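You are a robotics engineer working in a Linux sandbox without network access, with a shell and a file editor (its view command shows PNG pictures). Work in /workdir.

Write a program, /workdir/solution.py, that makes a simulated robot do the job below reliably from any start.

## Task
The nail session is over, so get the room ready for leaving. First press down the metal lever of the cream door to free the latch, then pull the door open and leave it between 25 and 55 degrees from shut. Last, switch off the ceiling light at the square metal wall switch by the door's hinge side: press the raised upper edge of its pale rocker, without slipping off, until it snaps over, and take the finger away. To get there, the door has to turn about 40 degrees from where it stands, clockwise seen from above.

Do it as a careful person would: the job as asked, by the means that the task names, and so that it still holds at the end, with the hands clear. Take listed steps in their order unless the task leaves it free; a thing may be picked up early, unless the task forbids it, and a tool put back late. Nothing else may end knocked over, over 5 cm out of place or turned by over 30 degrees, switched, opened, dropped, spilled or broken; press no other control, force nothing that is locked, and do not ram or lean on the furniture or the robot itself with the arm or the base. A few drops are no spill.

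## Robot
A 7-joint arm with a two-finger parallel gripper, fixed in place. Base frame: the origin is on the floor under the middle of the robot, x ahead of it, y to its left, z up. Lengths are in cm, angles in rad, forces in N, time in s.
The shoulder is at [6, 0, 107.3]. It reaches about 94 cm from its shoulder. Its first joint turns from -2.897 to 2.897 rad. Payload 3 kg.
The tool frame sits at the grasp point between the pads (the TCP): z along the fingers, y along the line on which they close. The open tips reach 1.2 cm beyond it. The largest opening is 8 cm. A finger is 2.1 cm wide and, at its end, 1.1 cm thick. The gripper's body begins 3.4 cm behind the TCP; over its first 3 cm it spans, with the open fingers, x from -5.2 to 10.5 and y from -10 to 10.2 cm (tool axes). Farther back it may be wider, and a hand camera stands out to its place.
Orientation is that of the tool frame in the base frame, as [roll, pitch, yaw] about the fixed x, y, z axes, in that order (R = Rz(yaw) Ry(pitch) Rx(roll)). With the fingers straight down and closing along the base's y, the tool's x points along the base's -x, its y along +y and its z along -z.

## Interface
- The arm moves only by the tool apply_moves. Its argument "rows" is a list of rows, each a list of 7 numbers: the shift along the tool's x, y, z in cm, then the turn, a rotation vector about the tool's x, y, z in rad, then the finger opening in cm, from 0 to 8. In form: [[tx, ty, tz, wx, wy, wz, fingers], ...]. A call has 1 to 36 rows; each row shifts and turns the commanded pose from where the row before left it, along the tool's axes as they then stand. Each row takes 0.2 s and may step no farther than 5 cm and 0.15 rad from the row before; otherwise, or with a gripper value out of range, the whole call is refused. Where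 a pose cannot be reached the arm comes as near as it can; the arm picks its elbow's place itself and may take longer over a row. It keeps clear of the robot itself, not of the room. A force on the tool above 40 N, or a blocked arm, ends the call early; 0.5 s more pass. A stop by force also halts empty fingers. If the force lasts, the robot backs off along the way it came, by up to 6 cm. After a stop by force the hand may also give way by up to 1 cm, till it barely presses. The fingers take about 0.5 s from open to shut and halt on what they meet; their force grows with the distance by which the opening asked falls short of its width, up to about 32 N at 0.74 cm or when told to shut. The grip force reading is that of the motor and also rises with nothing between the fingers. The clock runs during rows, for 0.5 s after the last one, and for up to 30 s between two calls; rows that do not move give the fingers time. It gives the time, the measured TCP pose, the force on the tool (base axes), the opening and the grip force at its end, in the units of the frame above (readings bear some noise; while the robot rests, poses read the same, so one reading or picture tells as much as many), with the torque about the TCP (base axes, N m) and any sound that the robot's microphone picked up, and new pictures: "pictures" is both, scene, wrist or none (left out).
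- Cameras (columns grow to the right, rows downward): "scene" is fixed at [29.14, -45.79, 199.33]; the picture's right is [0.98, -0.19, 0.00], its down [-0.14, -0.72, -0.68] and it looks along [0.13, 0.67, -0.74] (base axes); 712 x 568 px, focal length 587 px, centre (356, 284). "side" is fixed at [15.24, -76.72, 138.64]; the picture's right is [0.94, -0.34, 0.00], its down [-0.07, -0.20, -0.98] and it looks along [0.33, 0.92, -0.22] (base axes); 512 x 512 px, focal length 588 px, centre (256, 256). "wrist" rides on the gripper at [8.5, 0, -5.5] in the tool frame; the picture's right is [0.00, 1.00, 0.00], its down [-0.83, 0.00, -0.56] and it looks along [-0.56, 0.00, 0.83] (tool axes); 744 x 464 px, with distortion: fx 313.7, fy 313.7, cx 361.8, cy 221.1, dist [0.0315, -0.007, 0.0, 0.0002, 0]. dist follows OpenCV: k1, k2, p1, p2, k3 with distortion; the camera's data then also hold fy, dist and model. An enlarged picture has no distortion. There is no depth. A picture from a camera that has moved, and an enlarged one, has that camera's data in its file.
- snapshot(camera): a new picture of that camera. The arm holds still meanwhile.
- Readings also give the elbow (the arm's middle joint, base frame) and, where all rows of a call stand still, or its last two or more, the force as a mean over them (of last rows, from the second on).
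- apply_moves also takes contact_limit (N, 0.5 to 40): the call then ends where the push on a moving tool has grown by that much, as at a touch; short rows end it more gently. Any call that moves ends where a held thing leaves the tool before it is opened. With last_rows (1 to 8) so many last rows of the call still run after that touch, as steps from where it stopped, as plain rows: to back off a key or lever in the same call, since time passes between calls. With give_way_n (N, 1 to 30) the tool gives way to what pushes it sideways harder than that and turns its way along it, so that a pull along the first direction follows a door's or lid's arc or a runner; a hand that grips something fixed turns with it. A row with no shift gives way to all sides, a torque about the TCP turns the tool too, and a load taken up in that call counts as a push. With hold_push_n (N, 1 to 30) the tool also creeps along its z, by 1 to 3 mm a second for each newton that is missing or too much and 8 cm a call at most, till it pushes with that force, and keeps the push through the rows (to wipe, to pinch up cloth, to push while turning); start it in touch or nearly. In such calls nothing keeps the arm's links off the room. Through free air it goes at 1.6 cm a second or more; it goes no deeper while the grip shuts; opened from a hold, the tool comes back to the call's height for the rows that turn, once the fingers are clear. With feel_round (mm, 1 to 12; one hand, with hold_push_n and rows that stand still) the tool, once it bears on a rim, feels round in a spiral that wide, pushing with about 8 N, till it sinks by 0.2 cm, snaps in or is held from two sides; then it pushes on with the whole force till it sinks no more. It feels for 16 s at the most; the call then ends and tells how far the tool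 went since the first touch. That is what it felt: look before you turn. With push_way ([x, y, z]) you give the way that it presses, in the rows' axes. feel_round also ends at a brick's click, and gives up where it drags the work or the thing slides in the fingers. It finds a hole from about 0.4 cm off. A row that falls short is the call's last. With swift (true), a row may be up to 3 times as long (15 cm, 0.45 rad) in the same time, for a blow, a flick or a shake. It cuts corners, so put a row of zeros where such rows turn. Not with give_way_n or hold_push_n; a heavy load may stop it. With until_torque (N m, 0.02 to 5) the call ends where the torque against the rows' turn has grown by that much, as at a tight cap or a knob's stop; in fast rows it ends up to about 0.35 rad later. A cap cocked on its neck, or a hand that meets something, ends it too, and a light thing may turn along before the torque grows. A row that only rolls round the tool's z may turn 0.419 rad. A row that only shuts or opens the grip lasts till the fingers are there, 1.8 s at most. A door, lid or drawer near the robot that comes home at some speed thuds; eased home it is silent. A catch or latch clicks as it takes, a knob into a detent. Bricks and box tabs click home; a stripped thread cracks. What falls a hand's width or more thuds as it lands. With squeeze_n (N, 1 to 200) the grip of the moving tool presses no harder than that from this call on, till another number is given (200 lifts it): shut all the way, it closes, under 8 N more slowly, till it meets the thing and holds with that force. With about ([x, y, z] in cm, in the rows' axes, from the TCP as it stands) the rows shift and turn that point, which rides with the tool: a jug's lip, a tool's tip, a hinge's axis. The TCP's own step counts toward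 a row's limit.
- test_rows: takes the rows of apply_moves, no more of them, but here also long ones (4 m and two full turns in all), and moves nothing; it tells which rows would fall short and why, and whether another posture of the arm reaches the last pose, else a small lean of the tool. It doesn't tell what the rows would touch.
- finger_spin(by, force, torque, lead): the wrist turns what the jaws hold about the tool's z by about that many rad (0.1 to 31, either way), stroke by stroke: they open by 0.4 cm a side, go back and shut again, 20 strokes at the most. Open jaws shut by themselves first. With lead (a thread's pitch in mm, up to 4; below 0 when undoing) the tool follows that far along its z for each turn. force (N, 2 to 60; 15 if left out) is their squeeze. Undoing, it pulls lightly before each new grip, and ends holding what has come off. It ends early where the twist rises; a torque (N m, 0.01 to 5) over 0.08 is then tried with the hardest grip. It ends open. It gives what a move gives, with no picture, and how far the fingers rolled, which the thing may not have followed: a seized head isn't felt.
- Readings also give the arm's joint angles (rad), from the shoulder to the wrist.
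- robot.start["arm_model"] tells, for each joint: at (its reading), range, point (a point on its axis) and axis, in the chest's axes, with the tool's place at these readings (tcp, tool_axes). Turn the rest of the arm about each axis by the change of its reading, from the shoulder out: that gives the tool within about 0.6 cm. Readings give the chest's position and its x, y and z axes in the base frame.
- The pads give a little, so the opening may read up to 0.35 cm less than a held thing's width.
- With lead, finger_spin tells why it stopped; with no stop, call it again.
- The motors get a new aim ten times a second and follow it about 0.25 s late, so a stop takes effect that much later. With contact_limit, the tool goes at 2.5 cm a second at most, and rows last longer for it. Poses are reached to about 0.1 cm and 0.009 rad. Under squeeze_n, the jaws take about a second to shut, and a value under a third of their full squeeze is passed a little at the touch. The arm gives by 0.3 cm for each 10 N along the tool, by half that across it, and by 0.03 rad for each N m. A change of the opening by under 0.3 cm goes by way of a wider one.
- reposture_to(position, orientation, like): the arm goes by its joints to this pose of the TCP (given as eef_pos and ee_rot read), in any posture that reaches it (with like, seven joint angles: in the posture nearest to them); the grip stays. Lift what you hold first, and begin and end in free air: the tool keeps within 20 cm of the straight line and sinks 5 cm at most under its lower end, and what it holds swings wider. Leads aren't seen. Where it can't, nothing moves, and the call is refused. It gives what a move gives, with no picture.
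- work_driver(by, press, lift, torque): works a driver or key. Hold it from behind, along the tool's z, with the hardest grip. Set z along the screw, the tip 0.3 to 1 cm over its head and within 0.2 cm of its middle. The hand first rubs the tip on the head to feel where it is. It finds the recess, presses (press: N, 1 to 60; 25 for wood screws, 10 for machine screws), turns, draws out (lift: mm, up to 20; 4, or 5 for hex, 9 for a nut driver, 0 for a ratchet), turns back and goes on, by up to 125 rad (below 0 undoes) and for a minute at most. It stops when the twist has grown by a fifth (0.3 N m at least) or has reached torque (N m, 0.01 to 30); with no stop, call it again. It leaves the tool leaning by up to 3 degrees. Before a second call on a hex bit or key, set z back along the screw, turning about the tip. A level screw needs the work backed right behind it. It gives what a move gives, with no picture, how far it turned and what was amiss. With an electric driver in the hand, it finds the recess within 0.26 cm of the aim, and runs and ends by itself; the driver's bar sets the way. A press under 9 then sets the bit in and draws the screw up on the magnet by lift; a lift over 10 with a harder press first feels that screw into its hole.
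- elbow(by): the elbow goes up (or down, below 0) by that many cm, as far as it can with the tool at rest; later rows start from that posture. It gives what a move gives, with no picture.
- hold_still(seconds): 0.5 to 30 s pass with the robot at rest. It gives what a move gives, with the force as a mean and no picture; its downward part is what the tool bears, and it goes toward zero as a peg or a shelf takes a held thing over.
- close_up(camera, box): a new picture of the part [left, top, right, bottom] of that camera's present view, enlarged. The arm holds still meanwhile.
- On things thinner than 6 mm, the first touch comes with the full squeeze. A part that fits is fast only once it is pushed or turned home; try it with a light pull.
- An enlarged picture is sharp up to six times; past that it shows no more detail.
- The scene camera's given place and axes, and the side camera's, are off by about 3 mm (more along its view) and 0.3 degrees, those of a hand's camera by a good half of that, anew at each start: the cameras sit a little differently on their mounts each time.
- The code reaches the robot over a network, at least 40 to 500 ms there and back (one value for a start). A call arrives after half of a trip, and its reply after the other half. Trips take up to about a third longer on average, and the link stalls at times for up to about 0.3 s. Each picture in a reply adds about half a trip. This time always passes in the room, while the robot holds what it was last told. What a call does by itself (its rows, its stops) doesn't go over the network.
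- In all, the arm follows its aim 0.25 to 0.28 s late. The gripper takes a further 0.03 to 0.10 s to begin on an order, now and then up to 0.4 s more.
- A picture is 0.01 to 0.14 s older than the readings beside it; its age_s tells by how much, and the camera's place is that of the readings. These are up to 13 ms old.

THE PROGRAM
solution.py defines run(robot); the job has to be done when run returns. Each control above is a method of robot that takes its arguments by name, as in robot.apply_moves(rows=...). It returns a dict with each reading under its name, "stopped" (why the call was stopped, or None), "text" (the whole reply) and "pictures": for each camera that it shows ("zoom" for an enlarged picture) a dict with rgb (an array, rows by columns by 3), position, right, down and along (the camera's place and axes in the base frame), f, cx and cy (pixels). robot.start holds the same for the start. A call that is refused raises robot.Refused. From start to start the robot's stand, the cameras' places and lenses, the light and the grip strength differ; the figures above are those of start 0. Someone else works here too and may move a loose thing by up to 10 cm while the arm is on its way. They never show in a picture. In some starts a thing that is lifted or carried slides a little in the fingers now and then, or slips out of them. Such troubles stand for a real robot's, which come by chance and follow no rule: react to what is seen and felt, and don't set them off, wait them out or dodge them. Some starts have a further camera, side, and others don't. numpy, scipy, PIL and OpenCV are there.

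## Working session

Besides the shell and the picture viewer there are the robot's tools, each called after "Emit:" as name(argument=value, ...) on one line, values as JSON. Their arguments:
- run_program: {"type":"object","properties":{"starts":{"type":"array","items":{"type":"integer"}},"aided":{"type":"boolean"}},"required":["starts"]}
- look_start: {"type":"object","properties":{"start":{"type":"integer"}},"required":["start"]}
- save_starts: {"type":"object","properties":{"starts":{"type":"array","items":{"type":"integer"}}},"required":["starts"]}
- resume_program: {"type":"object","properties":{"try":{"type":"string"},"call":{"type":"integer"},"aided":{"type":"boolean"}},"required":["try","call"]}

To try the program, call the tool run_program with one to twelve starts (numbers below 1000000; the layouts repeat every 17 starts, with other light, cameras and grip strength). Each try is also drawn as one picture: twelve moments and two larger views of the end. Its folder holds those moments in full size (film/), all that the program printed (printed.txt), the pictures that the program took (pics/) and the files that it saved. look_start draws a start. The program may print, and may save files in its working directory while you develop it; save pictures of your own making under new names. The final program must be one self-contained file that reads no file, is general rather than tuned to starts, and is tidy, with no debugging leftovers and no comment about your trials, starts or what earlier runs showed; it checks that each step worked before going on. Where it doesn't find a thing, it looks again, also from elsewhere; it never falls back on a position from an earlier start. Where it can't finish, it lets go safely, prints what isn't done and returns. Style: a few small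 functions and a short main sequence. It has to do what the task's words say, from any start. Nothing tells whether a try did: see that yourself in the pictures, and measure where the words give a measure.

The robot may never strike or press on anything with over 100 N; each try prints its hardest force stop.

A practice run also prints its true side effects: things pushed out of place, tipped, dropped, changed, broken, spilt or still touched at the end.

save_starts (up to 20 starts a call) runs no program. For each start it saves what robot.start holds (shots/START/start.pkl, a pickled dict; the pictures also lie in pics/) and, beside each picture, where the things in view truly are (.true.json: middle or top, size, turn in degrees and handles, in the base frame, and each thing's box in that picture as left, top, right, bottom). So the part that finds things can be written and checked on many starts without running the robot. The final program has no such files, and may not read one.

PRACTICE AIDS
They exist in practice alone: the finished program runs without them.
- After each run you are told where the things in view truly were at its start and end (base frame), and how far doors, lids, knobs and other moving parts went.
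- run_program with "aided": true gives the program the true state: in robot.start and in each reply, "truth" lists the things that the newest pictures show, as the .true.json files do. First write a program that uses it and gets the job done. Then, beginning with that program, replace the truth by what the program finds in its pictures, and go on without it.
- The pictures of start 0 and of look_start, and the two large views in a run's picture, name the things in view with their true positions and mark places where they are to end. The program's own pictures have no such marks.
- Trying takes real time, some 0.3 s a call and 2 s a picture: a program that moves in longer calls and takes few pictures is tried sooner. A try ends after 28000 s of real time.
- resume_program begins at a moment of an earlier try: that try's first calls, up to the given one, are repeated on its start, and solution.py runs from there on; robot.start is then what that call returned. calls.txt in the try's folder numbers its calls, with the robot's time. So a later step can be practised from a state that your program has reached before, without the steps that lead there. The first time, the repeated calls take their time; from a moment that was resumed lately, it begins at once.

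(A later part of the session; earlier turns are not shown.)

View /workdir/pics/m_scene_0.png

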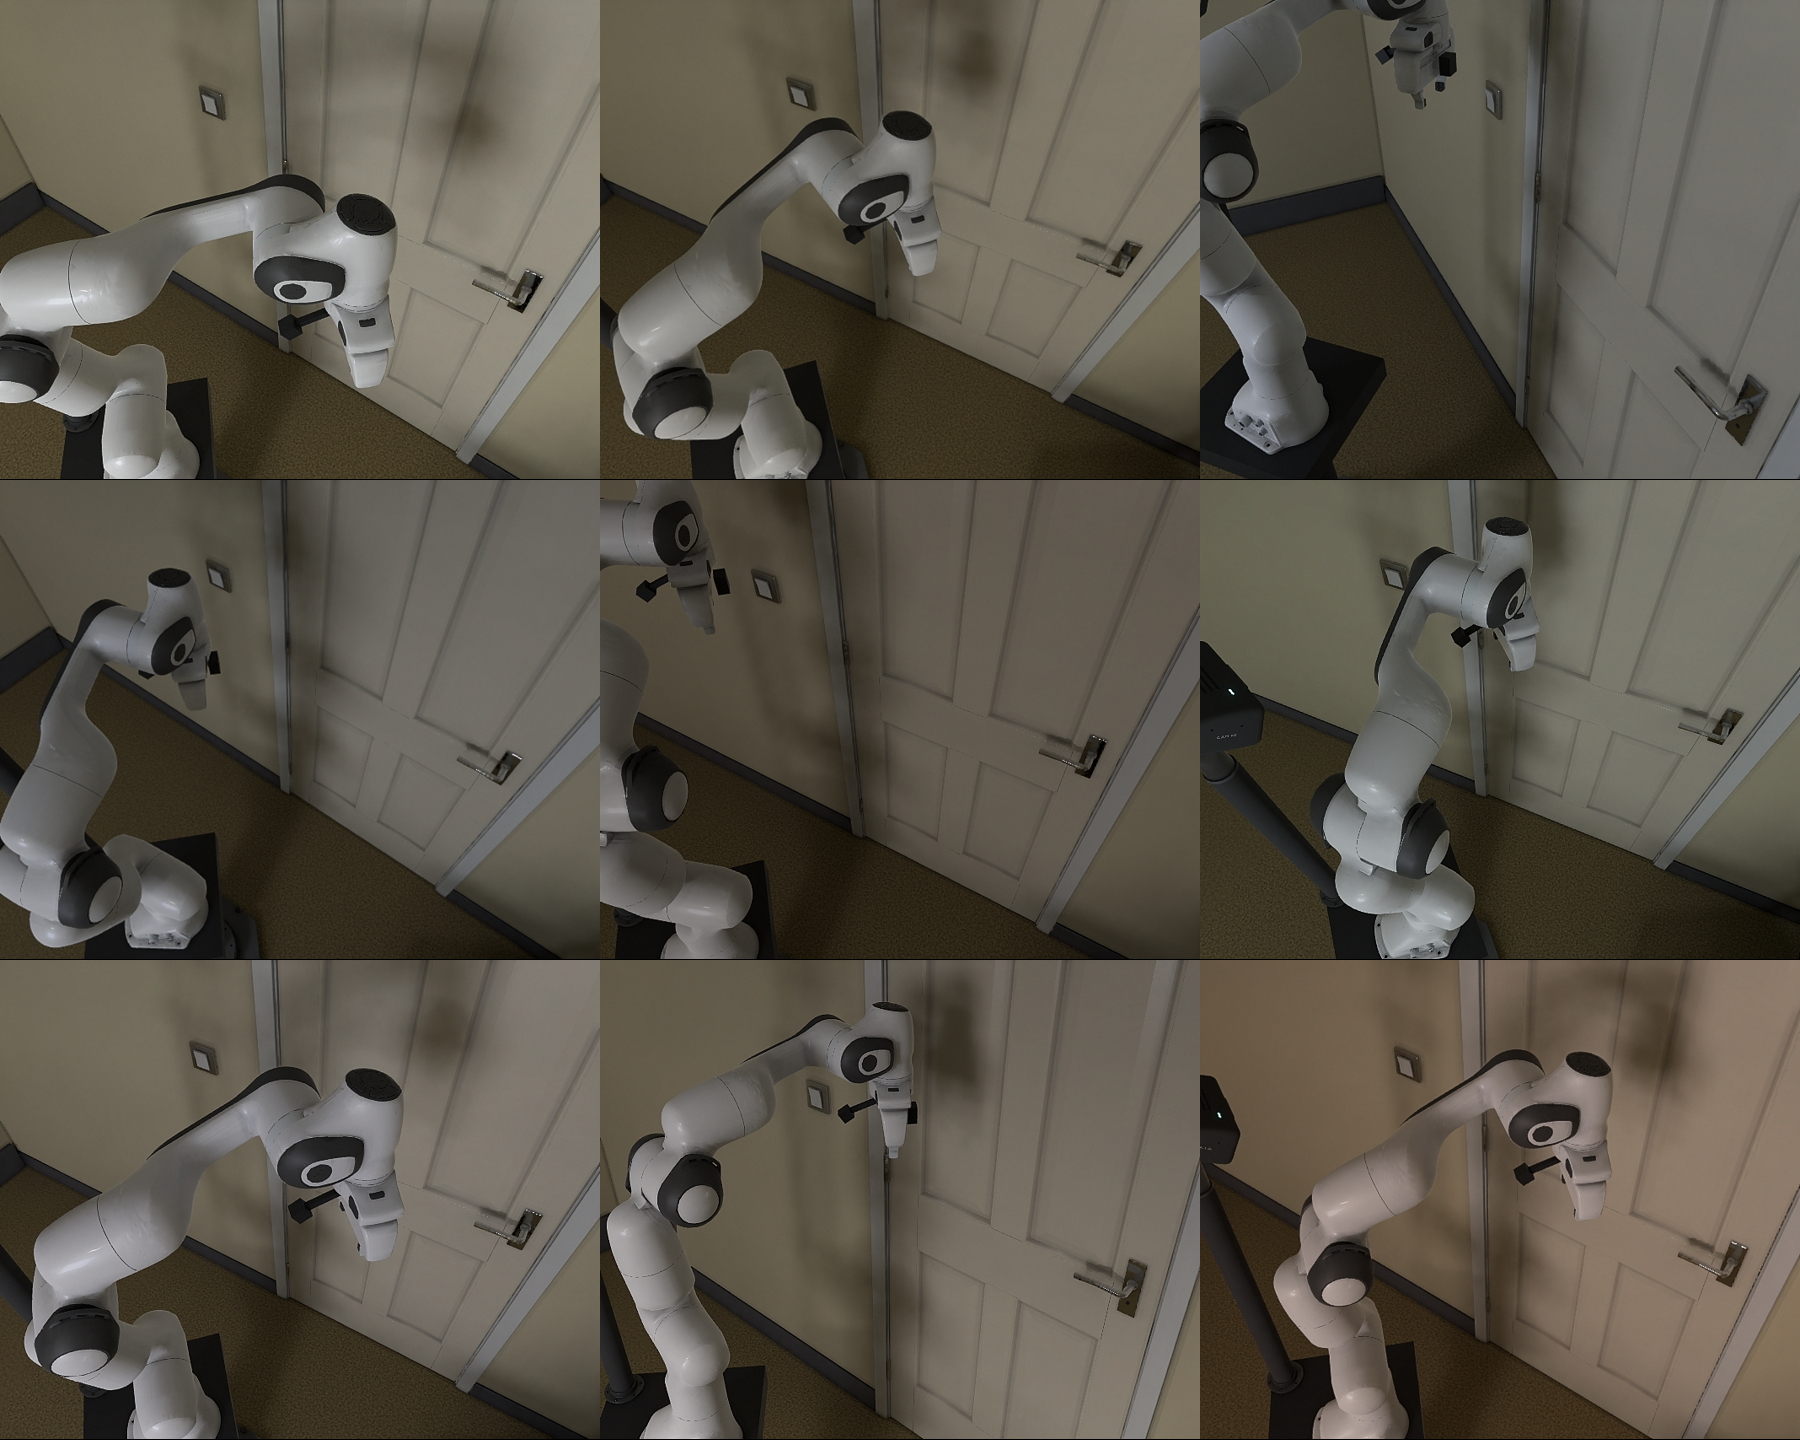

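View /workdir/pics/m_scene_9.png

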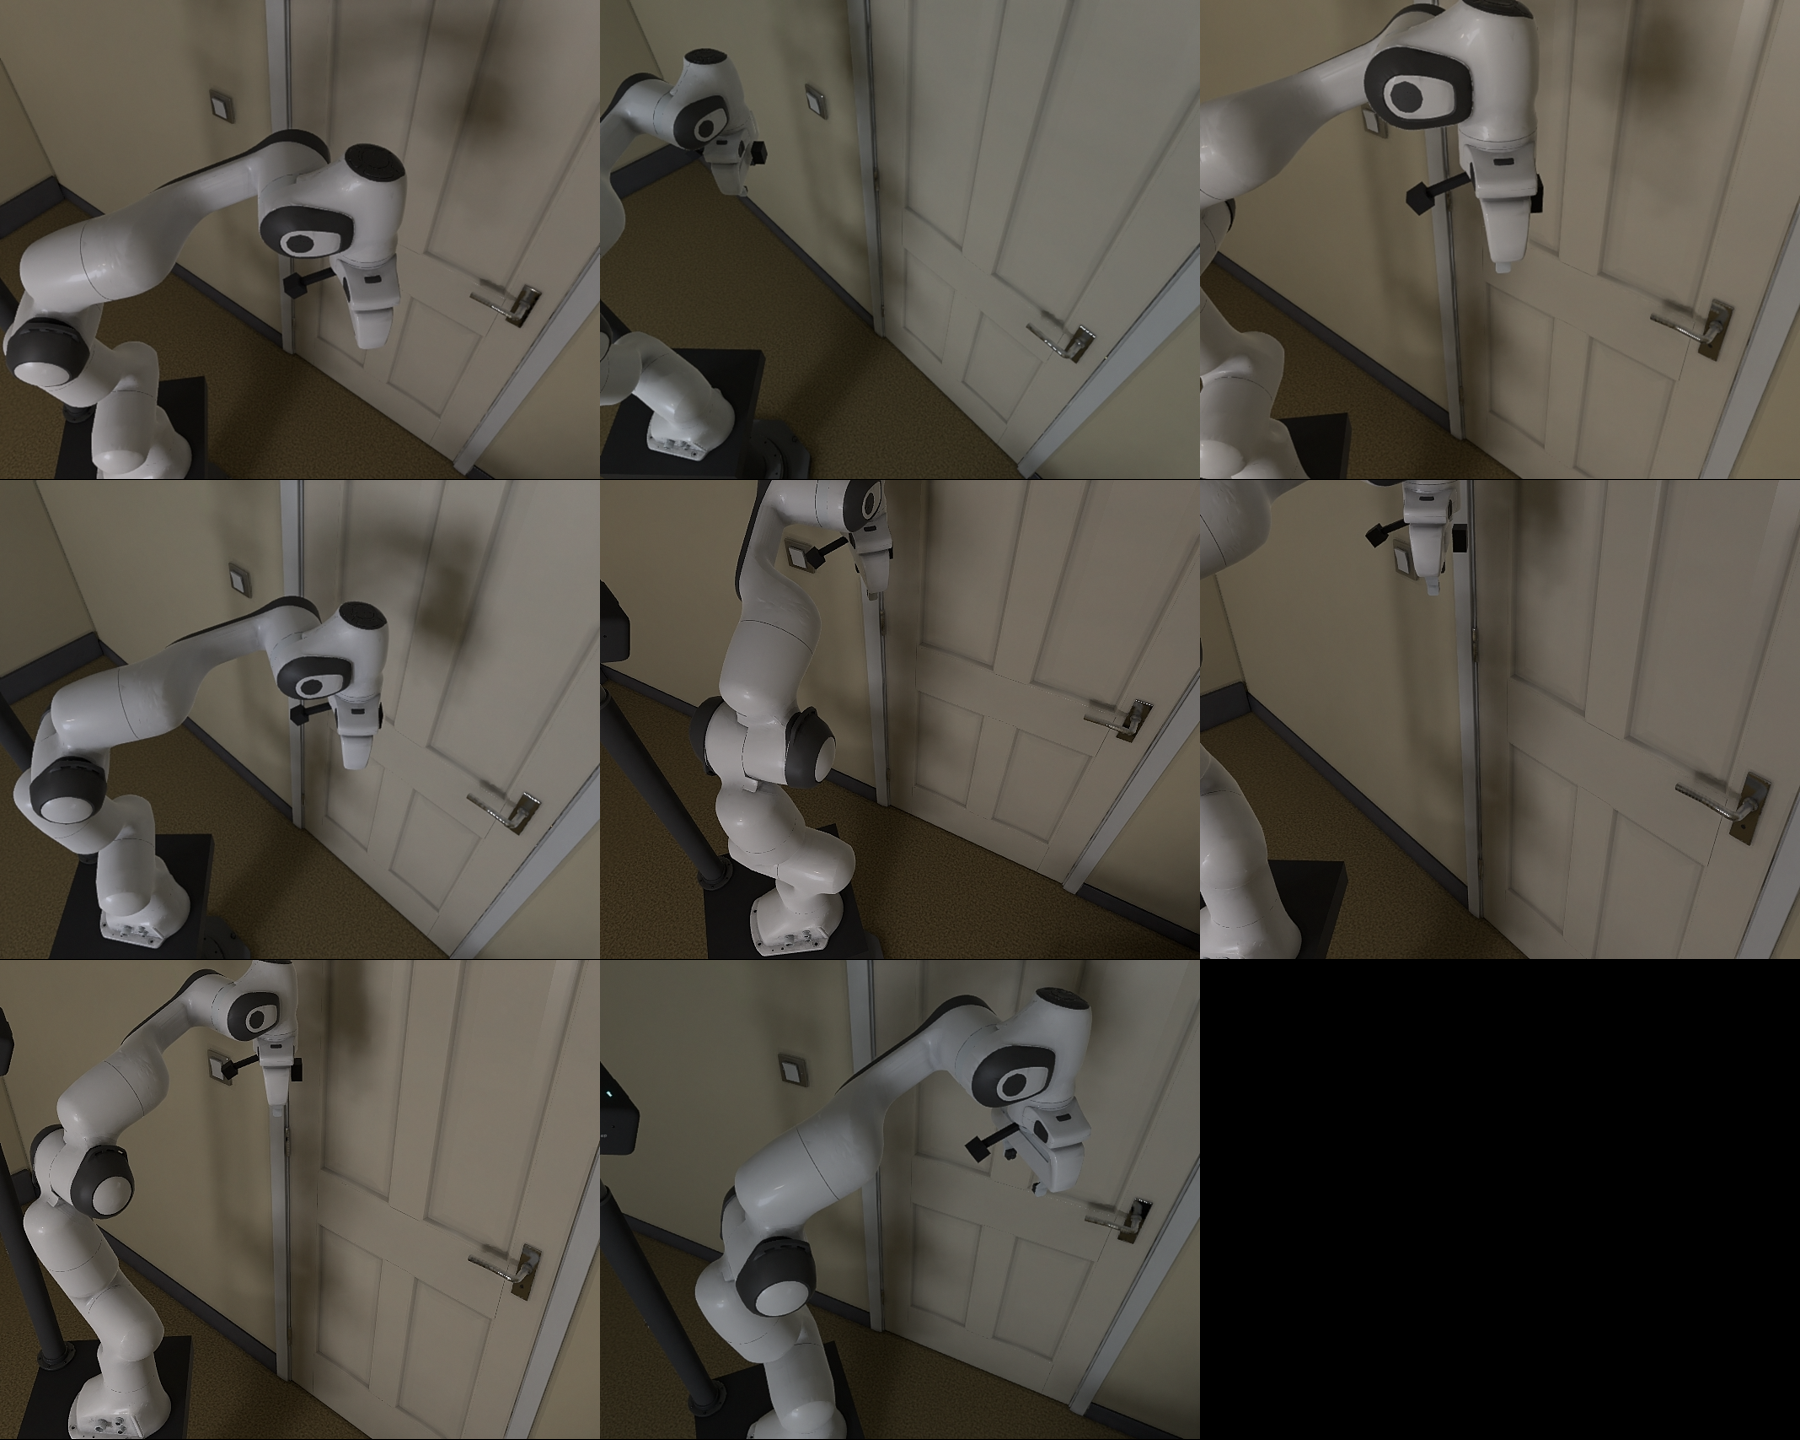

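View /workdir/pics/m_wrist_0.png

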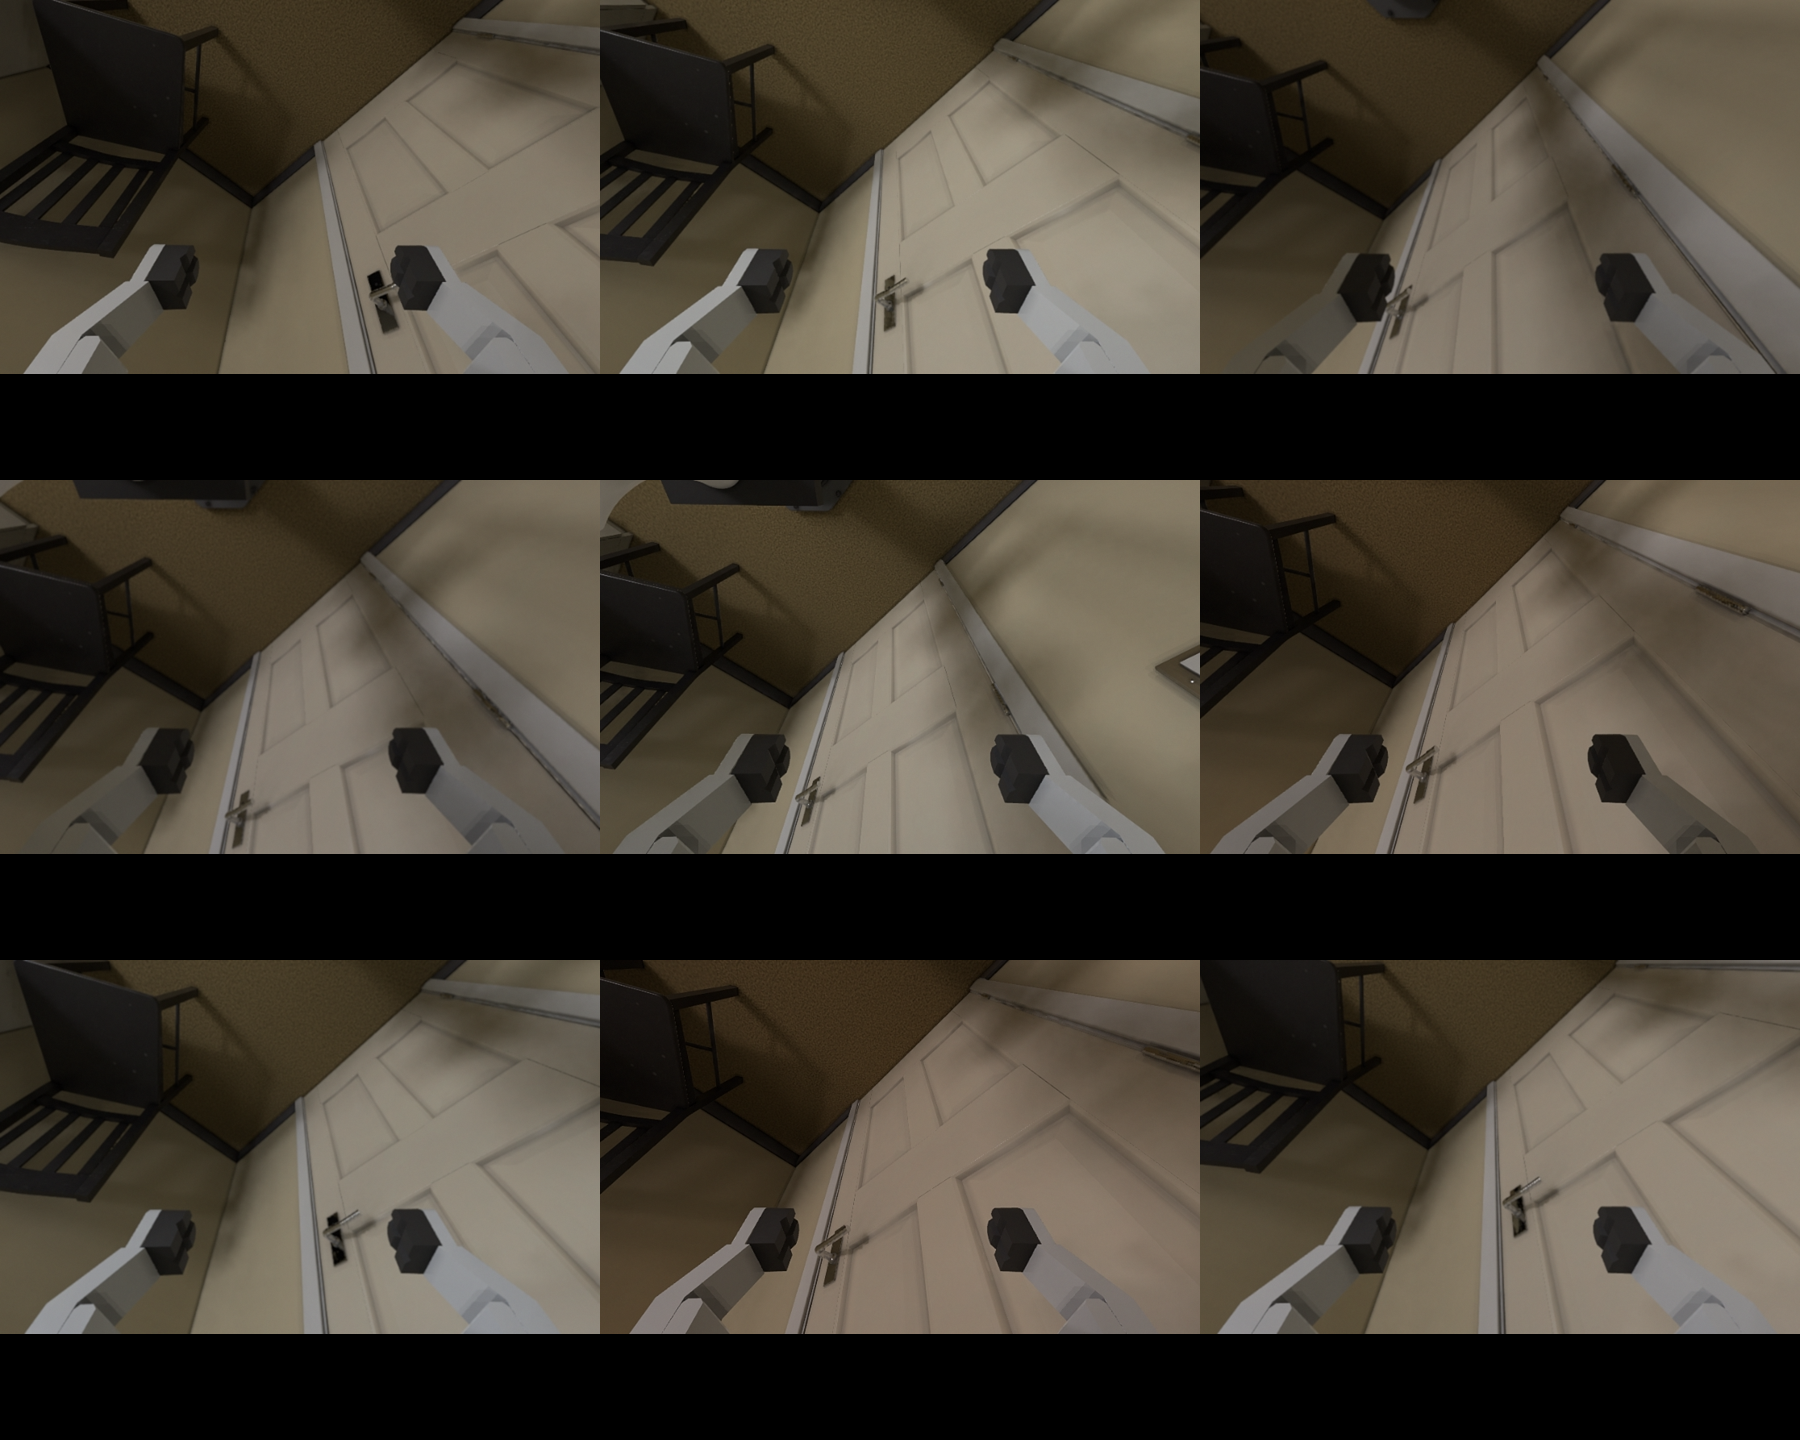

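Emit:
save_starts(starts=[17,18,19,20,21,22,23,24,25,26,27,28,29,30,31,32,33,1000,50001,999998])

```text
shots/17: start.pkl, pics/000_scene.true.json, pics/000_wrist.true.json, pics/000_side.true.json
shots/18: start.pkl, pics/000_scene.true.json, pics/000_wrist.true.json, pics/000_side.true.json
shots/19: start.pkl, pics/000_scene.true.json, pics/000_wrist.true.json, pics/000_side.true.json
shots/20: start.pkl, pics/000_scene.true.json, pics/000_wrist.true.json, pics/000_side.true.json
shots/21: start.pkl, pics/000_scene.true.json, pics/000_wrist.true.json, pics/000_side.true.json
shots/22: start.pkl, pics/000_scene.true.json, pics/000_wrist.true.json, pics/000_side.true.json
shots/23: start.pkl, pics/000_scene.true.json, pics/000_wrist.true.json, pics/000_side.true.json
shots/24: start.pkl, pics/000_scene.true.json, pics/000_wrist.true.json, pics/000_side.true.json
shots/25: start.pkl, pics/000_scene.true.json, pics/000_wrist.true.json, pics/000_side.true.json
shots/26: start.pkl, pics/000_scene.true.json, pics/000_wrist.true.json, pics/000_side.true.json
shots/27: start.pkl, pics/000_scene.true.json, pics/000_wrist.true.json, pics/000_side.true.json
shots/28: start.pkl, pics/000_scene.true.json, pics/000_wrist.true.json, pics/000_side.true.json
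shots/29: start.pkl, pics/000_scene.true.json, pics/000_wrist.true.json, pics/000_side.true.json
shots/30: start.pkl, pics/000_scene.true.json, pics/000_wrist.true.json, pics/000_side.true.json
shots/31: start.pkl, pics/000_scene.true.json, pics/000_wrist.true.json, pics/000_side.true.json
shots/32: start.pkl, pics/000_scene.true.json, pics/000_wrist.true.json, pics/000_side.true.json
shots/33: start.pkl, pics/000_scene.true.json, pics/000_wrist.true.json, pics/000_side.true.json
shots/1000: start.pkl, pics/000_scene.true.json, pics/000_wrist.true.json, pics/000_side.true.json
shots/50001: start.pkl, pics/000_scene.true.json, pics/000_wrist.true.json, pics/000_side.true.json
shots/999998: start.pkl, pics/000_scene.true.json, pics/000_wrist.true.json, pics/000_side.true.json
```

```bash
cd /workdir; cat > crop.py <<'E'
import json,numpy as np
from PIL import Image
W=Image.new('RGB',(1600,1000))
for j,i in enumerate([0,2,7,14]):
  for r,cam in enumerate(['scene','side']):
    im=Image.open(f'shots/{i}/pics/000_{cam}.png')
    T={t['name']:t for t in json.load(open(f'shots/{i}/pics/000_{cam}.true.json'))['things']}
    b=T['door lever']['box']; cx,cy=(b[0]+b[2])//2,(b[1]+b[3])//2
    W.paste(im.crop((cx-65,cy-55,cx+65,cy+55)).resize((400,338),Image.BICUBIC),(j*400,r*338))
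    b=T['light switch rocker'].get('box')
    if b:
      cx,cy=(b[0]+b[2])//2,(b[1]+b[3])//2
      W.paste(im.crop((cx-25,cy-35,cx+25,cy+35)).resize((200,280),Image.BICUBIC),(j*400+r*200,690))
W.save('pics/crop.png')
E
python3 crop.py
```

```text
(no output)
```

View /workdir/pics/crop.png

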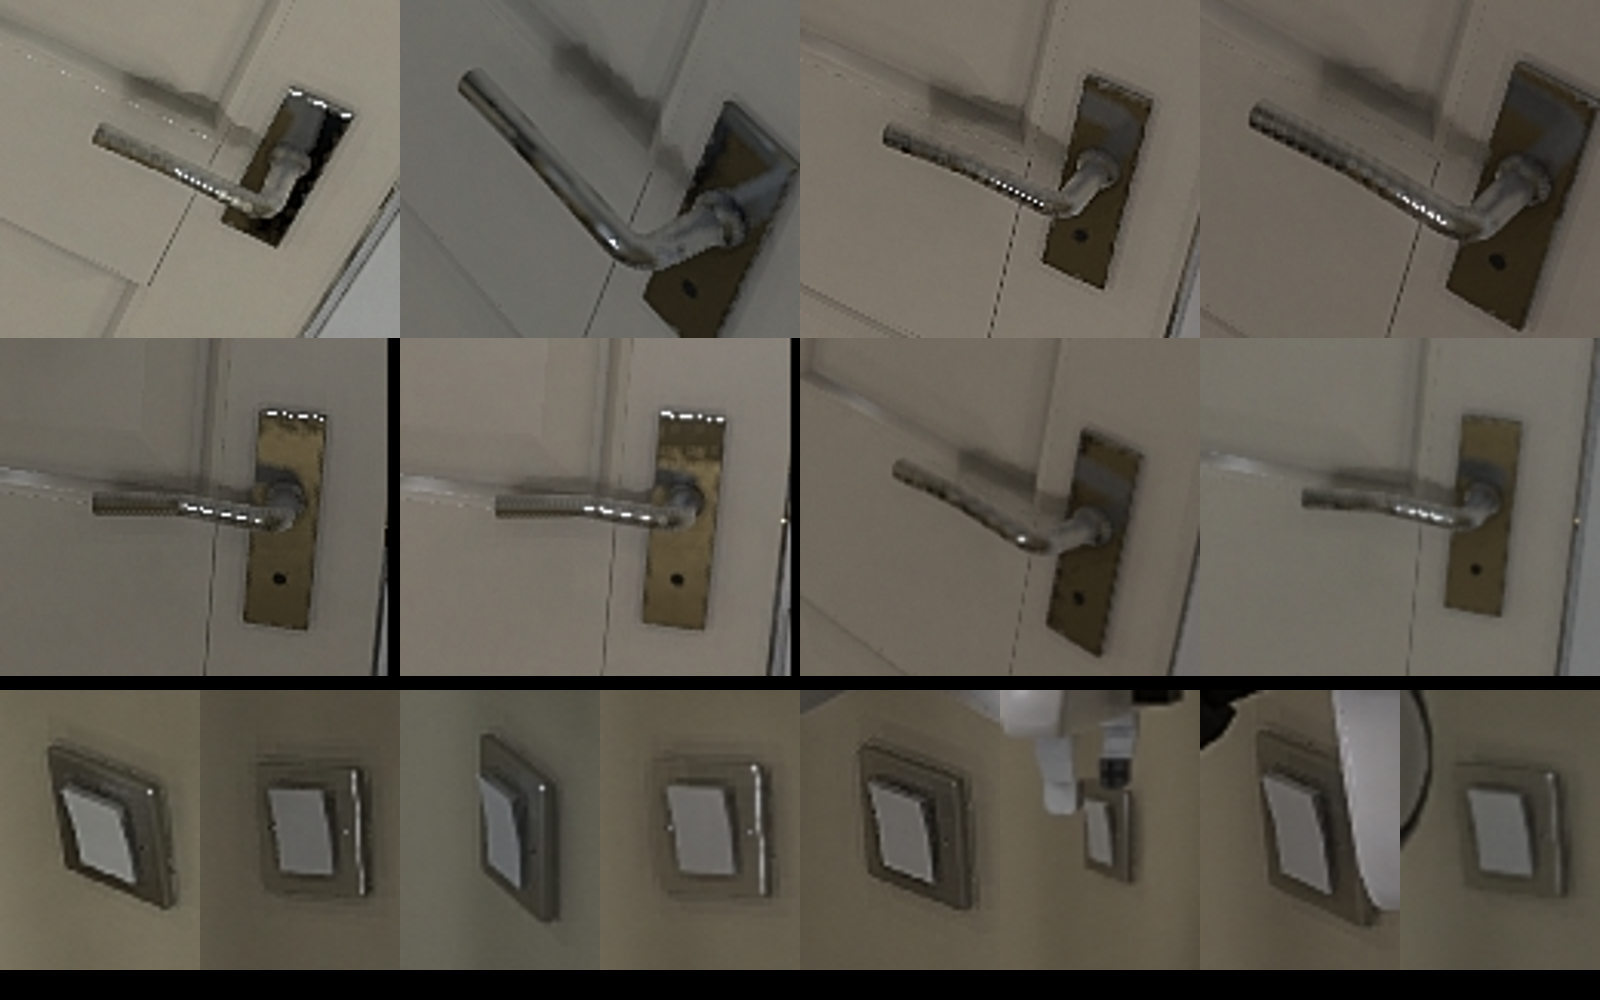

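```bash
cd /workdir; python3 - <<'E'
import pickle,json,glob
for i in list(range(17,34))+[1000,50001,999998]:
    s=pickle.load(open(f'shots/{i}/start.pkl','rb'))
    T={}
    for f in glob.glob(f'shots/{i}/pics/*.true.json'):
        for t in json.load(open(f))['things']: T[t['name']]=t
    print(i,s['eef_pos'],s['joint angles'],s['pictures']['scene']['position'],T['door']['pivot'],T['door lever']['axis'],len(T))
E
cat > kin.py <<'E'
import pickle,numpy as np
from scipy.spatial.transform import Rotation as Ro
from scipy.optimize import least_squares
s=pickle.load(open('/workdir/shots/0/start.pkl','rb'))
M=s['arm_model']; at=np.array(M['at']); rng=np.array(M['range']); P=np.array(M['point'])+[0,0,107.3]; A=np.array(M['axis']); A/=np.linalg.norm(A,axis=1)[:,None]
tcp=np.array(M['tcp'])+[0,0,107.3]; R0=np.array(M['tool_axes']).T
def fk(q,all=False):
    R=np.eye(3);t=np.zeros(3);pts=[]
    for i in range(7):
        pts.append(R@P[i]+t)
        Ri=Ro.from_rotvec(A[i]*(q[i]-at[i])).as_matrix()
        t=t+R@(P[i]-Ri@P[i]); R=R@Ri
    if all: return np.array(pts+[R@tcp+t])
    return R@tcp+t,R@R0
def ik(p,R,q0,w=0.02):
    def f(q):
        a,B=fk(q); return np.r_[a-p,30*Ro.from_matrix(B@R.T).as_rotvec(),w*(q-q0)]
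    r=least_squares(f,np.clip(q0,rng[:,0]+.011,rng[:,1]-.011),bounds=(rng[:,0]+.01,rng[:,1]-.01))
    return r.x,np.linalg.norm(r.fun[:6])
E
cat > plan.py <<'E'
from kin import *
np.set_printoptions(precision=2,suppress=True,linewidth=200)
up=np.array([0,0,1.])
def pose(H,door,lev,sx,pitch,yaw=0,r=8):
    a=np.radians(-45-door); u=np.array([np.cos(a),np.sin(a),0]); n=np.cross(u,up)
    piv=H+72*u+5.4*n
    z=-n; x=sx*u; R=np.c_[x,np.cross(z,x),z]
    R=Ro.from_rotvec(up*np.radians(yaw)).as_matrix()@R
    R=Ro.from_rotvec(-u*np.radians(pitch)).as_matrix()@R
    L=Ro.from_rotvec(n*np.radians(lev)).as_matrix()
    return piv+L@(-r*u),L@R
rs=np.random.RandomState(0)
for H in [np.array([49.9,62.9,102]),np.array([42.9,62.9,102])]:
  for sx in [1,-1]:
    for pitch in [0,25]:
      print(H,sx,pitch)
      q=at.copy()
      p,R=pose(H,0,0,sx,pitch)
      best=None
      for k in range(8):
        q0=np.array([0.1,0.6,0,0.9,0,0.5,-sx*1.5])+rs.randn(7)*.4*(k>0)
        q,e=ik(p,R,q0)
        if e<.2: break
      for d,l in [(0,0),(0,38),(8,38),(8,0),(20,0),(30,0),(35,0),(40,0),(45,0)]:
        p,R=pose(H,d,l,sx,pitch); q,e=ik(p,R,q); print('  ',d,l,p,R[:,2],q,round(e,2),fk(q,1)[3])
E
python3 plan.py
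```

```text
17 [40.12, 15.3, 137.12] [0.229, -0.447, 0.127, 1.735, 0.058, 1.85, 0.36] [ 30.73 -53.85 190.93] [46.4, 66.5, 100.0] [-0.71, -0.71, 0.0] 3
18 [47.58, -9.89, 130.87] [-0.136, -0.365, -0.075, 1.841, -0.026, 1.665, -0.208] [ 75.77 -56.79 180.74] [49.9, 62.9, 100.0] [-0.71, -0.71, 0.0] 3
19 [53.67, -3.88, 136.35] [-0.009, -0.14, -0.063, 1.466, -0.009, 1.815, -0.073] [ 46.65 -63.13 232.72] [42.9, 62.9, 100.0] [-0.71, -0.71, 0.0] 3
20 [27.12, 33.01, 133.71] [0.89, -0.44, 0.079, 1.829, 0.033, 1.751, 0.967] [ 77.1  -47.61 185.19] [46.4, 66.5, 100.0] [-0.71, -0.71, 0.0] 3
21 [48.37, -14.94, 139.22] [-0.253, -0.183, -0.072, 1.429, -0.014, 1.895, -0.326] [ 25.76 -80.92 216.41] [49.9, 62.9, 100.0] [-0.71, -0.71, 0.0] 3
22 [39.85, 34.53, 135.58] [0.796, -0.134, 0.0, 1.482, 0.0, 1.794, 0.796] [ 22.16 -70.26 171.47] [42.9, 62.9, 100.0] [-0.71, -0.71, 0.0] 3
23 [20.25, 44.09, 136.43] [1.225, -0.187, 0.028, 1.515, 0.005, 1.813, 1.253] [ 61.14 -51.98 188.24] [46.4, 66.5, 100.0] [-0.71, -0.71, 0.0] 3
24 [39.49, 12.6, 139.62] [0.175, -0.452, 0.117, 1.665, 0.054, 1.925, 0.298] [ 11.15 -64.79 174.96] [49.9, 62.9, 100.0] [-0.71, -0.71, 0.0] 3
25 [47.64, 27.2, 131.92] [0.543, -0.138, 0.033, 1.587, 0.005, 1.693, 0.574] [ 65.07 -60.68 177.64] [42.9, 62.9, 100.0] [-0.71, -0.71, 0.0] 3
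26 [26.2, 40.81, 137.29] [1.079, -0.197, 0.026, 1.501, 0.005, 1.838, 1.107] [ 48.61 -63.94 175.42] [46.4, 66.5, 100.0] [-0.71, -0.71, 0.0] 3
27 [46.01, 21.07, 139.24] [0.428, -0.175, 0.047, 1.419, 0.009, 1.895, 0.478] [ 18.93 -68.14 172.43] [49.9, 62.9, 100.0] [-0.71, -0.71, 0.0] 3
28 [49.0, 21.4, 137.37] [0.431, -0.115, 0.028, 1.41, 0.003, 1.848, 0.459] [ 56.31 -54.54 189.78] [42.9, 62.9, 100.0] [-0.71, -0.71, 0.0] 3
29 [42.56, 20.76, 132.32] [0.428, -0.37, 0.066, 1.806, 0.024, 1.705, 0.492] [-19.92  99.15 184.62] [42.9, 62.9, 100.0] [-0.71, -0.71, 0.0] 3
30 [30.82, 23.35, 137.16] [0.555, -0.539, 0.12, 1.806, 0.065, 1.873, 0.677] [ 13.37 -54.36 192.3 ] [42.9, 62.9, 100.0] [-0.71, -0.71, 0.0] 3
31 [33.94, 41.34, 132.96] [0.951, -0.12, 0.023, 1.539, 0.003, 1.723, 0.974] [ 50.21 -68.56 171.81] [42.9, 62.9, 100.0] [-0.71, -0.71, 0.0] 3
32 [43.75, -3.18, 132.37] [0.0, -0.492, -0.058, 1.908, -0.028, 1.724, -0.054] [ 37.12 -53.5  195.09] [42.9, 62.9, 100.0] [-0.71, -0.71, 0.0] 3
33 [33.1, 22.55, 134.84] [0.52, -0.539, 0.11, 1.873, 0.058, 1.805, 0.627] [ 77.06 -53.14 180.13] [42.9, 62.9, 100.0] [-0.71, -0.71, 0.0] 3
1000 [37.82, 36.76, 136.18] [0.833, -0.117, 0.023, 1.443, 0.003, 1.813, 0.855] [ 28.11 -64.6  181.45] [42.9, 62.9, 100.0] [-0.71, -0.71, 0.0] 3
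50001 [36.88, -8.01, 137.27] [-0.014, -0.6, -0.134, 1.843, -0.08, 1.894, -0.15] [ 63.75 -59.57 183.12] [49.9, 62.9, 100.0] [-0.71, -0.71, 0.0] 3
999998 [51.87, 14.06, 135.19] [0.265, -0.152, 0.028, 1.511, 0.003, 1.782, 0.293] [ 30.21 -77.09 220.95] [49.9, 62.9, 100.0] [-0.71, -0.71, 0.0] 3
[ 49.9  62.9 102. ] 1 0
   0 0 [ 91.34  13.83 102.  ] [0.71 0.71 0.  ] [-0.67  1.72  1.6   1.36 -0.17  0.09 -3.12] 0.0 [ 35.71 -12.84 102.95]
   0 38 [92.54 12.63 97.07] [0.71 0.71 0.  ] [-0.65  1.72  1.54  1.29 -0.29  0.12 -3.64] 2.95 [ 35.88 -12.24 102.44]
   8 38 [85.12  7.18 97.07] [0.8 0.6 0. ] [-0.94  1.72  1.46  1.74 -0.32 -0.18 -3.64] 1.72 [ 30.99 -20.29 101.8 ]
   8 0 [ 84.1    8.54 102.  ] [0.8 0.6 0. ] [-0.95  1.7   1.57  1.81  0.01 -0.21 -3.29] 0.0 [ 30.97 -20.63 103.15]
   20 0 [ 72.05   2.61 102.  ] [0.91 0.42 0.  ] [-1.28  1.72  1.5   2.3  -0.08 -0.57 -3.23] 0.75 [ 22.8  -27.52 102.11]
   30 0 [ 61.25  -0.32 102.  ] [0.97 0.26 0.  ] [-1.65  1.72  1.42  2.65 -0.15 -0.57 -3.22] 5.84 [ 11.54 -31.64 101.44]
   35 0 [ 55.7   -1.07 102.  ] [0.98 0.17 0.  ] [-1.88  1.72  1.35  2.83 -0.19 -0.57 -3.24] 7.86 [  4.36 -31.98 100.88]
   40 0 [ 50.1   -1.33 102.  ] [1.   0.09 0.  ] [-2.13  1.72  1.22  3.03 -0.29 -0.57 -3.27] 9.25 [ -3.93 -30.2   99.85]
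   45 0 [ 44.5  -1.1 102. ] [1. 0. 0.] [-2.24  1.72  0.83  3.03 -0.91 -0.57 -3.06] 11.22 [ -8.11 -27.65  97.16]
[ 49.9  62.9 102. ] 1 25
   0 0 [ 91.34  13.83 102.  ] [ 0.64  0.64 -0.42] [-0.57  1.22  1.12  1.32 -0.15  0.22 -2.59] 0.0 [ 36.01 -10.42 114.88]
   0 38 [92.54 12.63 97.07] [ 0.82  0.46 -0.33] [-0.47  1.3   0.96  1.29 -0.43 -0.17 -2.89] 0.0 [ 37.33  -8.29 111.29]
   8 38 [85.12  7.18 97.07] [ 0.88  0.34 -0.33] [-0.59  1.02  0.82  1.74 -0.24 -0.48 -2.86] 0.0 [ 34.19 -11.65 118.95]
   8 0 [ 84.1    8.54 102.  ] [ 0.72  0.55 -0.42] [-0.82  1.03  1.14  1.78 -0.01 -0.07 -2.6 ] 0.0 [ 31.14 -16.07 120.58]
   20 0 [ 72.05   2.61 102.  ] [ 0.82  0.38 -0.42] [-1.16  0.85  1.27  2.3   0.05 -0.43 -2.51] 0.0 [ 23.27 -20.04 126.45]
   30 0 [ 61.25  -0.32 102.  ] [ 0.88  0.23 -0.42] [-1.51  0.62  1.46  2.66 -0.   -0.57 -2.26] 1.93 [ 15.32 -18.54 132.52]
   35 0 [ 55.7   -1.07 102.  ] [ 0.89  0.16 -0.42] [-1.85  0.5   1.75  2.83 -0.   -0.57 -2.12] 3.5 [  9.93 -15.63 135.7 ]
   40 0 [ 50.1   -1.33 102.  ] [ 0.9   0.08 -0.42] [-2.41  0.44  2.29  3.02  0.   -0.57 -1.93] 4.41 [  3.87 -10.31 138.21]
   45 0 [ 44.5  -1.1 102. ] [ 0.91  0.   -0.42] [-2.34  0.59  2.56  3.03  0.82 -0.57 -2.41] 6.57 [  0.93 -11.66 137.38]
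[ 49.9  62.9 102. ] -1 0
   0 0 [ 91.34  13.83 102.  ] [0.71 0.71 0.  ] [-0.37  1.    0.71  1.23  1.69  0.59 -0.87] 0.0 [ 35.88  -5.88 119.08]
   0 38 [92.54 12.63 97.07] [0.71 0.71 0.  ] [-0.33  1.11  0.66  1.14  1.67  0.64 -1.53] 0.0 [ 37.13  -5.48 115.5 ]
   8 38 [85.12  7.18 97.07] [0.8 0.6 0. ] [-0.58  0.87  0.72  1.6   2.03  0.68 -1.89] 0.0 [ 32.55 -10.87 122.89]
   8 0 [ 84.1    8.54 102.  ] [0.8 0.6 0. ] [-0.68  0.82  0.87  1.65  2.03  0.58 -1.24] 0.0 [ 30.82 -11.78 124.96]
   20 0 [ 72.05   2.61 102.  ] [0.91 0.42 0.  ] [-0.95  0.43  0.91  2.19  2.45  0.83 -1.44] 0.0 [ 21.61 -10.58 133.96]
   30 0 [ 61.25  -0.32 102.  ] [0.97 0.26 0.  ] [-0.97 -0.02  0.87  2.61  2.72  1.07 -1.34] 0.0 [ 13.83  -0.34 139.  ]
   35 0 [ 55.7   -1.07 102.  ] [0.98 0.17 0.  ] [-0.88 -0.24  0.81  2.8   2.85  1.12 -1.26] 0.0 [  9.34   5.36 139.34]
   40 0 [ 50.1   -1.33 102.  ] [1.   0.09 0.  ] [ 0.76 -0.55 -1.01  2.94  2.85  0.95 -1.87] 0.0 [  1.51 -13.83 136.54]
   45 0 [ 44.5  -1.1 102. ] [1. 0. 0.] [ 0.75 -1.69 -1.93  3.03  2.85  0.64 -3.25] 0.4 [-11.55 -26.73 100.71]
[ 49.9  62.9 102. ] -1 25
   0 0 [ 91.34  13.83 102.  ] [ 0.64  0.64 -0.42] [-0.56  1.2   1.1   1.32 -0.08  0.22  0.51] 0.0 [ 35.99 -10.15 115.32]
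   0 38 [92.54 12.63 97.07] [ 0.82  0.46 -0.33] [-0.47  1.29  0.96  1.3  -0.38 -0.17  0.2 ] 0.0 [ 37.33  -8.24 111.43]
   8 38 [85.12  7.18 97.07] [ 0.88  0.34 -0.33] [-0.6   1.03  0.85  1.75 -0.21 -0.48  0.24] 0.0 [ 34.16 -11.91 118.76]
   8 0 [ 84.1    8.54 102.  ] [ 0.72  0.55 -0.42] [-0.82  1.03  1.15  1.78  0.03 -0.07  0.51] 0.0 [ 31.14 -15.96 120.72]
   20 0 [ 72.05   2.61 102.  ] [ 0.82  0.38 -0.42] [-1.17  0.86  1.29  2.3   0.08 -0.43  0.59] 0.0 [ 23.27 -20.21 126.26]
   30 0 [ 61.25  -0.32 102.  ] [ 0.88  0.23 -0.42] [-1.51  0.62  1.46  2.66 -0.   -0.57  0.88] 1.93 [ 15.32 -18.53 132.53]
   35 0 [ 55.7   -1.07 102.  ] [ 0.89  0.16 -0.42] [-1.85  0.5   1.75  2.83 -0.   -0.57  1.02] 3.49 [  9.93 -15.62 135.71]
   40 0 [ 50.1   -1.33 102.  ] [ 0.9   0.08 -0.42] [-2.41  0.44  2.29  3.02  0.   -0.57  1.21] 4.41 [  3.87 -10.3  138.22]
   45 0 [ 44.5  -1.1 102. ] [ 0.91  0.   -0.42] [-2.34  0.59  2.56  3.03  0.82 -0.57  0.74] 6.57 [  0.93 -11.65 137.38]
[ 42.9  62.9 102. ] 1 0
   0 0 [ 84.34  13.83 102.  ] [0.71 0.71 0.  ] [-0.87  1.72  1.53  1.73 -0.3  -0.08 -2.99] 0.0 [ 32.41 -18.56 102.38]
   0 38 [85.54 12.63 97.07] [0.71 0.71 0.  ] [-0.86  1.72  1.48  1.68 -0.31 -0.05 -3.64] 2.16 [ 32.56 -18.23 101.94]
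   8 38 [78.12  7.18 97.07] [0.8 0.6 0. ] [-1.08  1.72  1.31  1.93 -0.89 -0.3  -3.13] 0.0 [ 27.55 -23.6  100.58]
   8 0 [ 77.1    8.54 102.  ] [0.8 0.6 0. ] [-1.1   1.61  1.4   2.06 -0.48 -0.36 -2.76] 0.0 [ 27.66 -24.3  104.67]
   20 0 [ 65.05   2.61 102.  ] [0.91 0.42 0.  ] [-1.47  1.72  1.46  2.53 -0.1  -0.57 -3.24] 2.14 [ 17.23 -30.16 101.78]
   30 0 [ 54.25  -0.32 102.  ] [0.97 0.26 0.  ] [-1.89  1.72  1.34  2.88 -0.17 -0.57 -3.26] 5.98 [  3.8  -31.94 100.84]
   35 0 [ 48.7   -1.07 102.  ] [0.98 0.17 0.  ] [-2.11  1.72  1.21  3.03 -0.3  -0.57 -3.27] 7.17 [ -3.06 -30.46  99.8 ]
   40 0 [ 43.1   -1.33 102.  ] [1.   0.09 0.  ] [-2.22  1.72  0.79  3.03 -0.98 -0.57 -3.03] 9.56 [ -7.84 -27.7   96.93]
   45 0 [ 37.5  -1.1 102. ] [1. 0. 0.] [-2.85  1.72  0.81  3.03 -2.85  0.1  -1.06] 6.07 [-21.45 -14.39  97.03]
[ 42.9  62.9 102. ] 1 25
   0 0 [ 84.34  13.83 102.  ] [ 0.64  0.64 -0.42] [-0.79  1.17  1.19  1.69 -0.45  0.06 -2.33] 0.0 [ 32.7  -16.21 116.84]
   0 38 [85.54 12.63 97.07] [ 0.82  0.46 -0.33] [-0.54  1.07  0.81  1.66 -0.51 -0.39 -2.66] 0.0 [ 35.17 -10.64 117.42]
   8 38 [78.12  7.18 97.07] [ 0.88  0.34 -0.33] [-0.84  1.04  1.09  2.04 -0.   -0.57 -3.23] 0.95 [ 30.97 -16.87 119.88]
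   8 0 [ 77.1    8.54 102.  ] [ 0.72  0.55 -0.42] [-1.01  0.98  1.3   2.07  0.3  -0.2  -2.89] 0.0 [ 27.37 -18.91 123.18]
   20 0 [ 65.05   2.61 102.  ] [ 0.82  0.38 -0.42] [-1.38  0.95  1.51  2.53  0.32 -0.53 -2.82] 0.0 [ 19.09 -23.88 125.33]
   30 0 [ 54.25  -0.32 102.  ] [ 0.88  0.23 -0.42] [-1.86  0.64  1.73  2.88 -0.   -0.57 -2.28] 2.59 [  8.74 -19.45 133.39]
   35 0 [ 48.7   -1.07 102.  ] [ 0.89  0.16 -0.42] [-2.19  0.59  2.02  3.03  0.   -0.57 -2.15] 3.69 [  3.57 -16.09 135.61]
   40 0 [ 43.1   -1.33 102.  ] [ 0.9   0.08 -0.42] [-2.19  0.89  2.37  3.03  1.04 -0.57 -2.89] 6.59 [ -1.49 -20.29 131.77]
   45 0 [ 37.5  -1.1 102. ] [ 0.91  0.   -0.42] [-2.74  1.01  2.85  3.03  2.   -0.23 -3.64] 7.89 [-13.86 -11.07 130.75]
[ 42.9  62.9 102. ] -1 0
   0 0 [ 84.34  13.83 102.  ] [0.71 0.71 0.  ] [-0.1   0.65  0.19  1.63  2.13  0.91 -0.95] 0.0 [ 31.58  -1.02 127.57]
   0 38 [85.54 12.63 97.07] [0.71 0.71 0.  ] [-0.05  0.76  0.09  1.57  2.16  0.98 -1.63] 0.0 [ 33.73  -0.5  124.53]
   8 38 [78.12  7.18 97.07] [0.8 0.6 0. ] [-0.11  0.54  0.08  1.94  2.32  1.05 -1.8 ] 0.0 [ 29.18  -1.95 130.21]
   8 0 [ 77.1    8.54 102.  ] [0.8 0.6 0. ] [-0.17  0.42  0.17  1.99  2.31  0.97 -1.11] 0.0 [ 26.32  -1.99 132.79]
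   20 0 [ 65.05   2.61 102.  ] [0.91 0.42 0.  ] [-0.22  0.1   0.13  2.46  2.53  1.07 -1.26] 0.0 [ 17.24  -1.43 137.93]
   30 0 [ 54.25  -0.32 102.  ] [0.97 0.26 0.  ] [-0.23 -0.2   0.1   2.82  2.69  1.11 -1.34] 0.0 [  7.92   0.39 139.9 ]
   35 0 [ 48.7   -1.07 102.  ] [0.98 0.17 0.  ] [-0.22 -0.39  0.1   3.    2.79  1.08 -1.36] 0.0 [  1.94   1.74 139.66]
   40 0 [ 43.1   -1.33 102.  ] [1.   0.09 0.  ] [ 0.7  -1.57 -1.8   3.03  2.85  0.5  -3.08] 0.13 [-13.07 -26.44 105.49]
   45 0 [ 37.5  -1.1 102. ] [1. 0. 0.] [ 0.4  -1.72 -2.12  3.03  2.85  0.23 -3.43] 4.32 [-19.44 -18.43  98.38]
[ 42.9  62.9 102. ] -1 25
   0 0 [ 84.34  13.83 102.  ] [ 0.64  0.64 -0.42] [-0.79  1.16  1.19  1.7  -0.39  0.05  0.77] 0.0 [ 32.68 -16.02 117.2 ]
   0 38 [85.54 12.63 97.07] [ 0.82  0.46 -0.33] [-0.55  1.08  0.83  1.66 -0.48 -0.39  0.44] 0.0 [ 35.14 -10.8  117.33]
   8 38 [78.12  7.18 97.07] [ 0.88  0.34 -0.33] [-0.84  1.04  1.09  2.04 -0.   -0.57 -0.09] 0.95 [ 30.97 -16.86 119.89]
   8 0 [ 77.1    8.54 102.  ] [ 0.72  0.55 -0.42] [-1.01  0.98  1.3   2.07  0.3  -0.2   0.25] 0.0 [ 27.37 -18.9  123.19]
   20 0 [ 65.05   2.61 102.  ] [ 0.82  0.38 -0.42] [-1.38  0.95  1.51  2.53  0.32 -0.53  0.32] 0.0 [ 19.09 -23.87 125.34]
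   30 0 [ 54.25  -0.32 102.  ] [ 0.88  0.23 -0.42] [-1.86  0.64  1.73  2.88 -0.   -0.57  0.86] 2.58 [  8.74 -19.44 133.39]
   35 0 [ 48.7   -1.07 102.  ] [ 0.89  0.16 -0.42] [-2.2   0.59  2.02  3.03  0.   -0.57  0.99] 3.68 [  3.57 -16.08 135.62]
   40 0 [ 43.1   -1.33 102.  ] [ 0.9   0.08 -0.42] [-2.19  0.89  2.37  3.03  1.04 -0.57  0.25] 6.59 [ -1.49 -20.28 131.78]
   45 0 [ 37.5  -1.1 102. ] [ 0.91  0.   -0.42] [-2.85  1.04  2.85  3.03  2.43 -0.12 -1.01] 6.62 [-15.59  -8.89 130.14]
```

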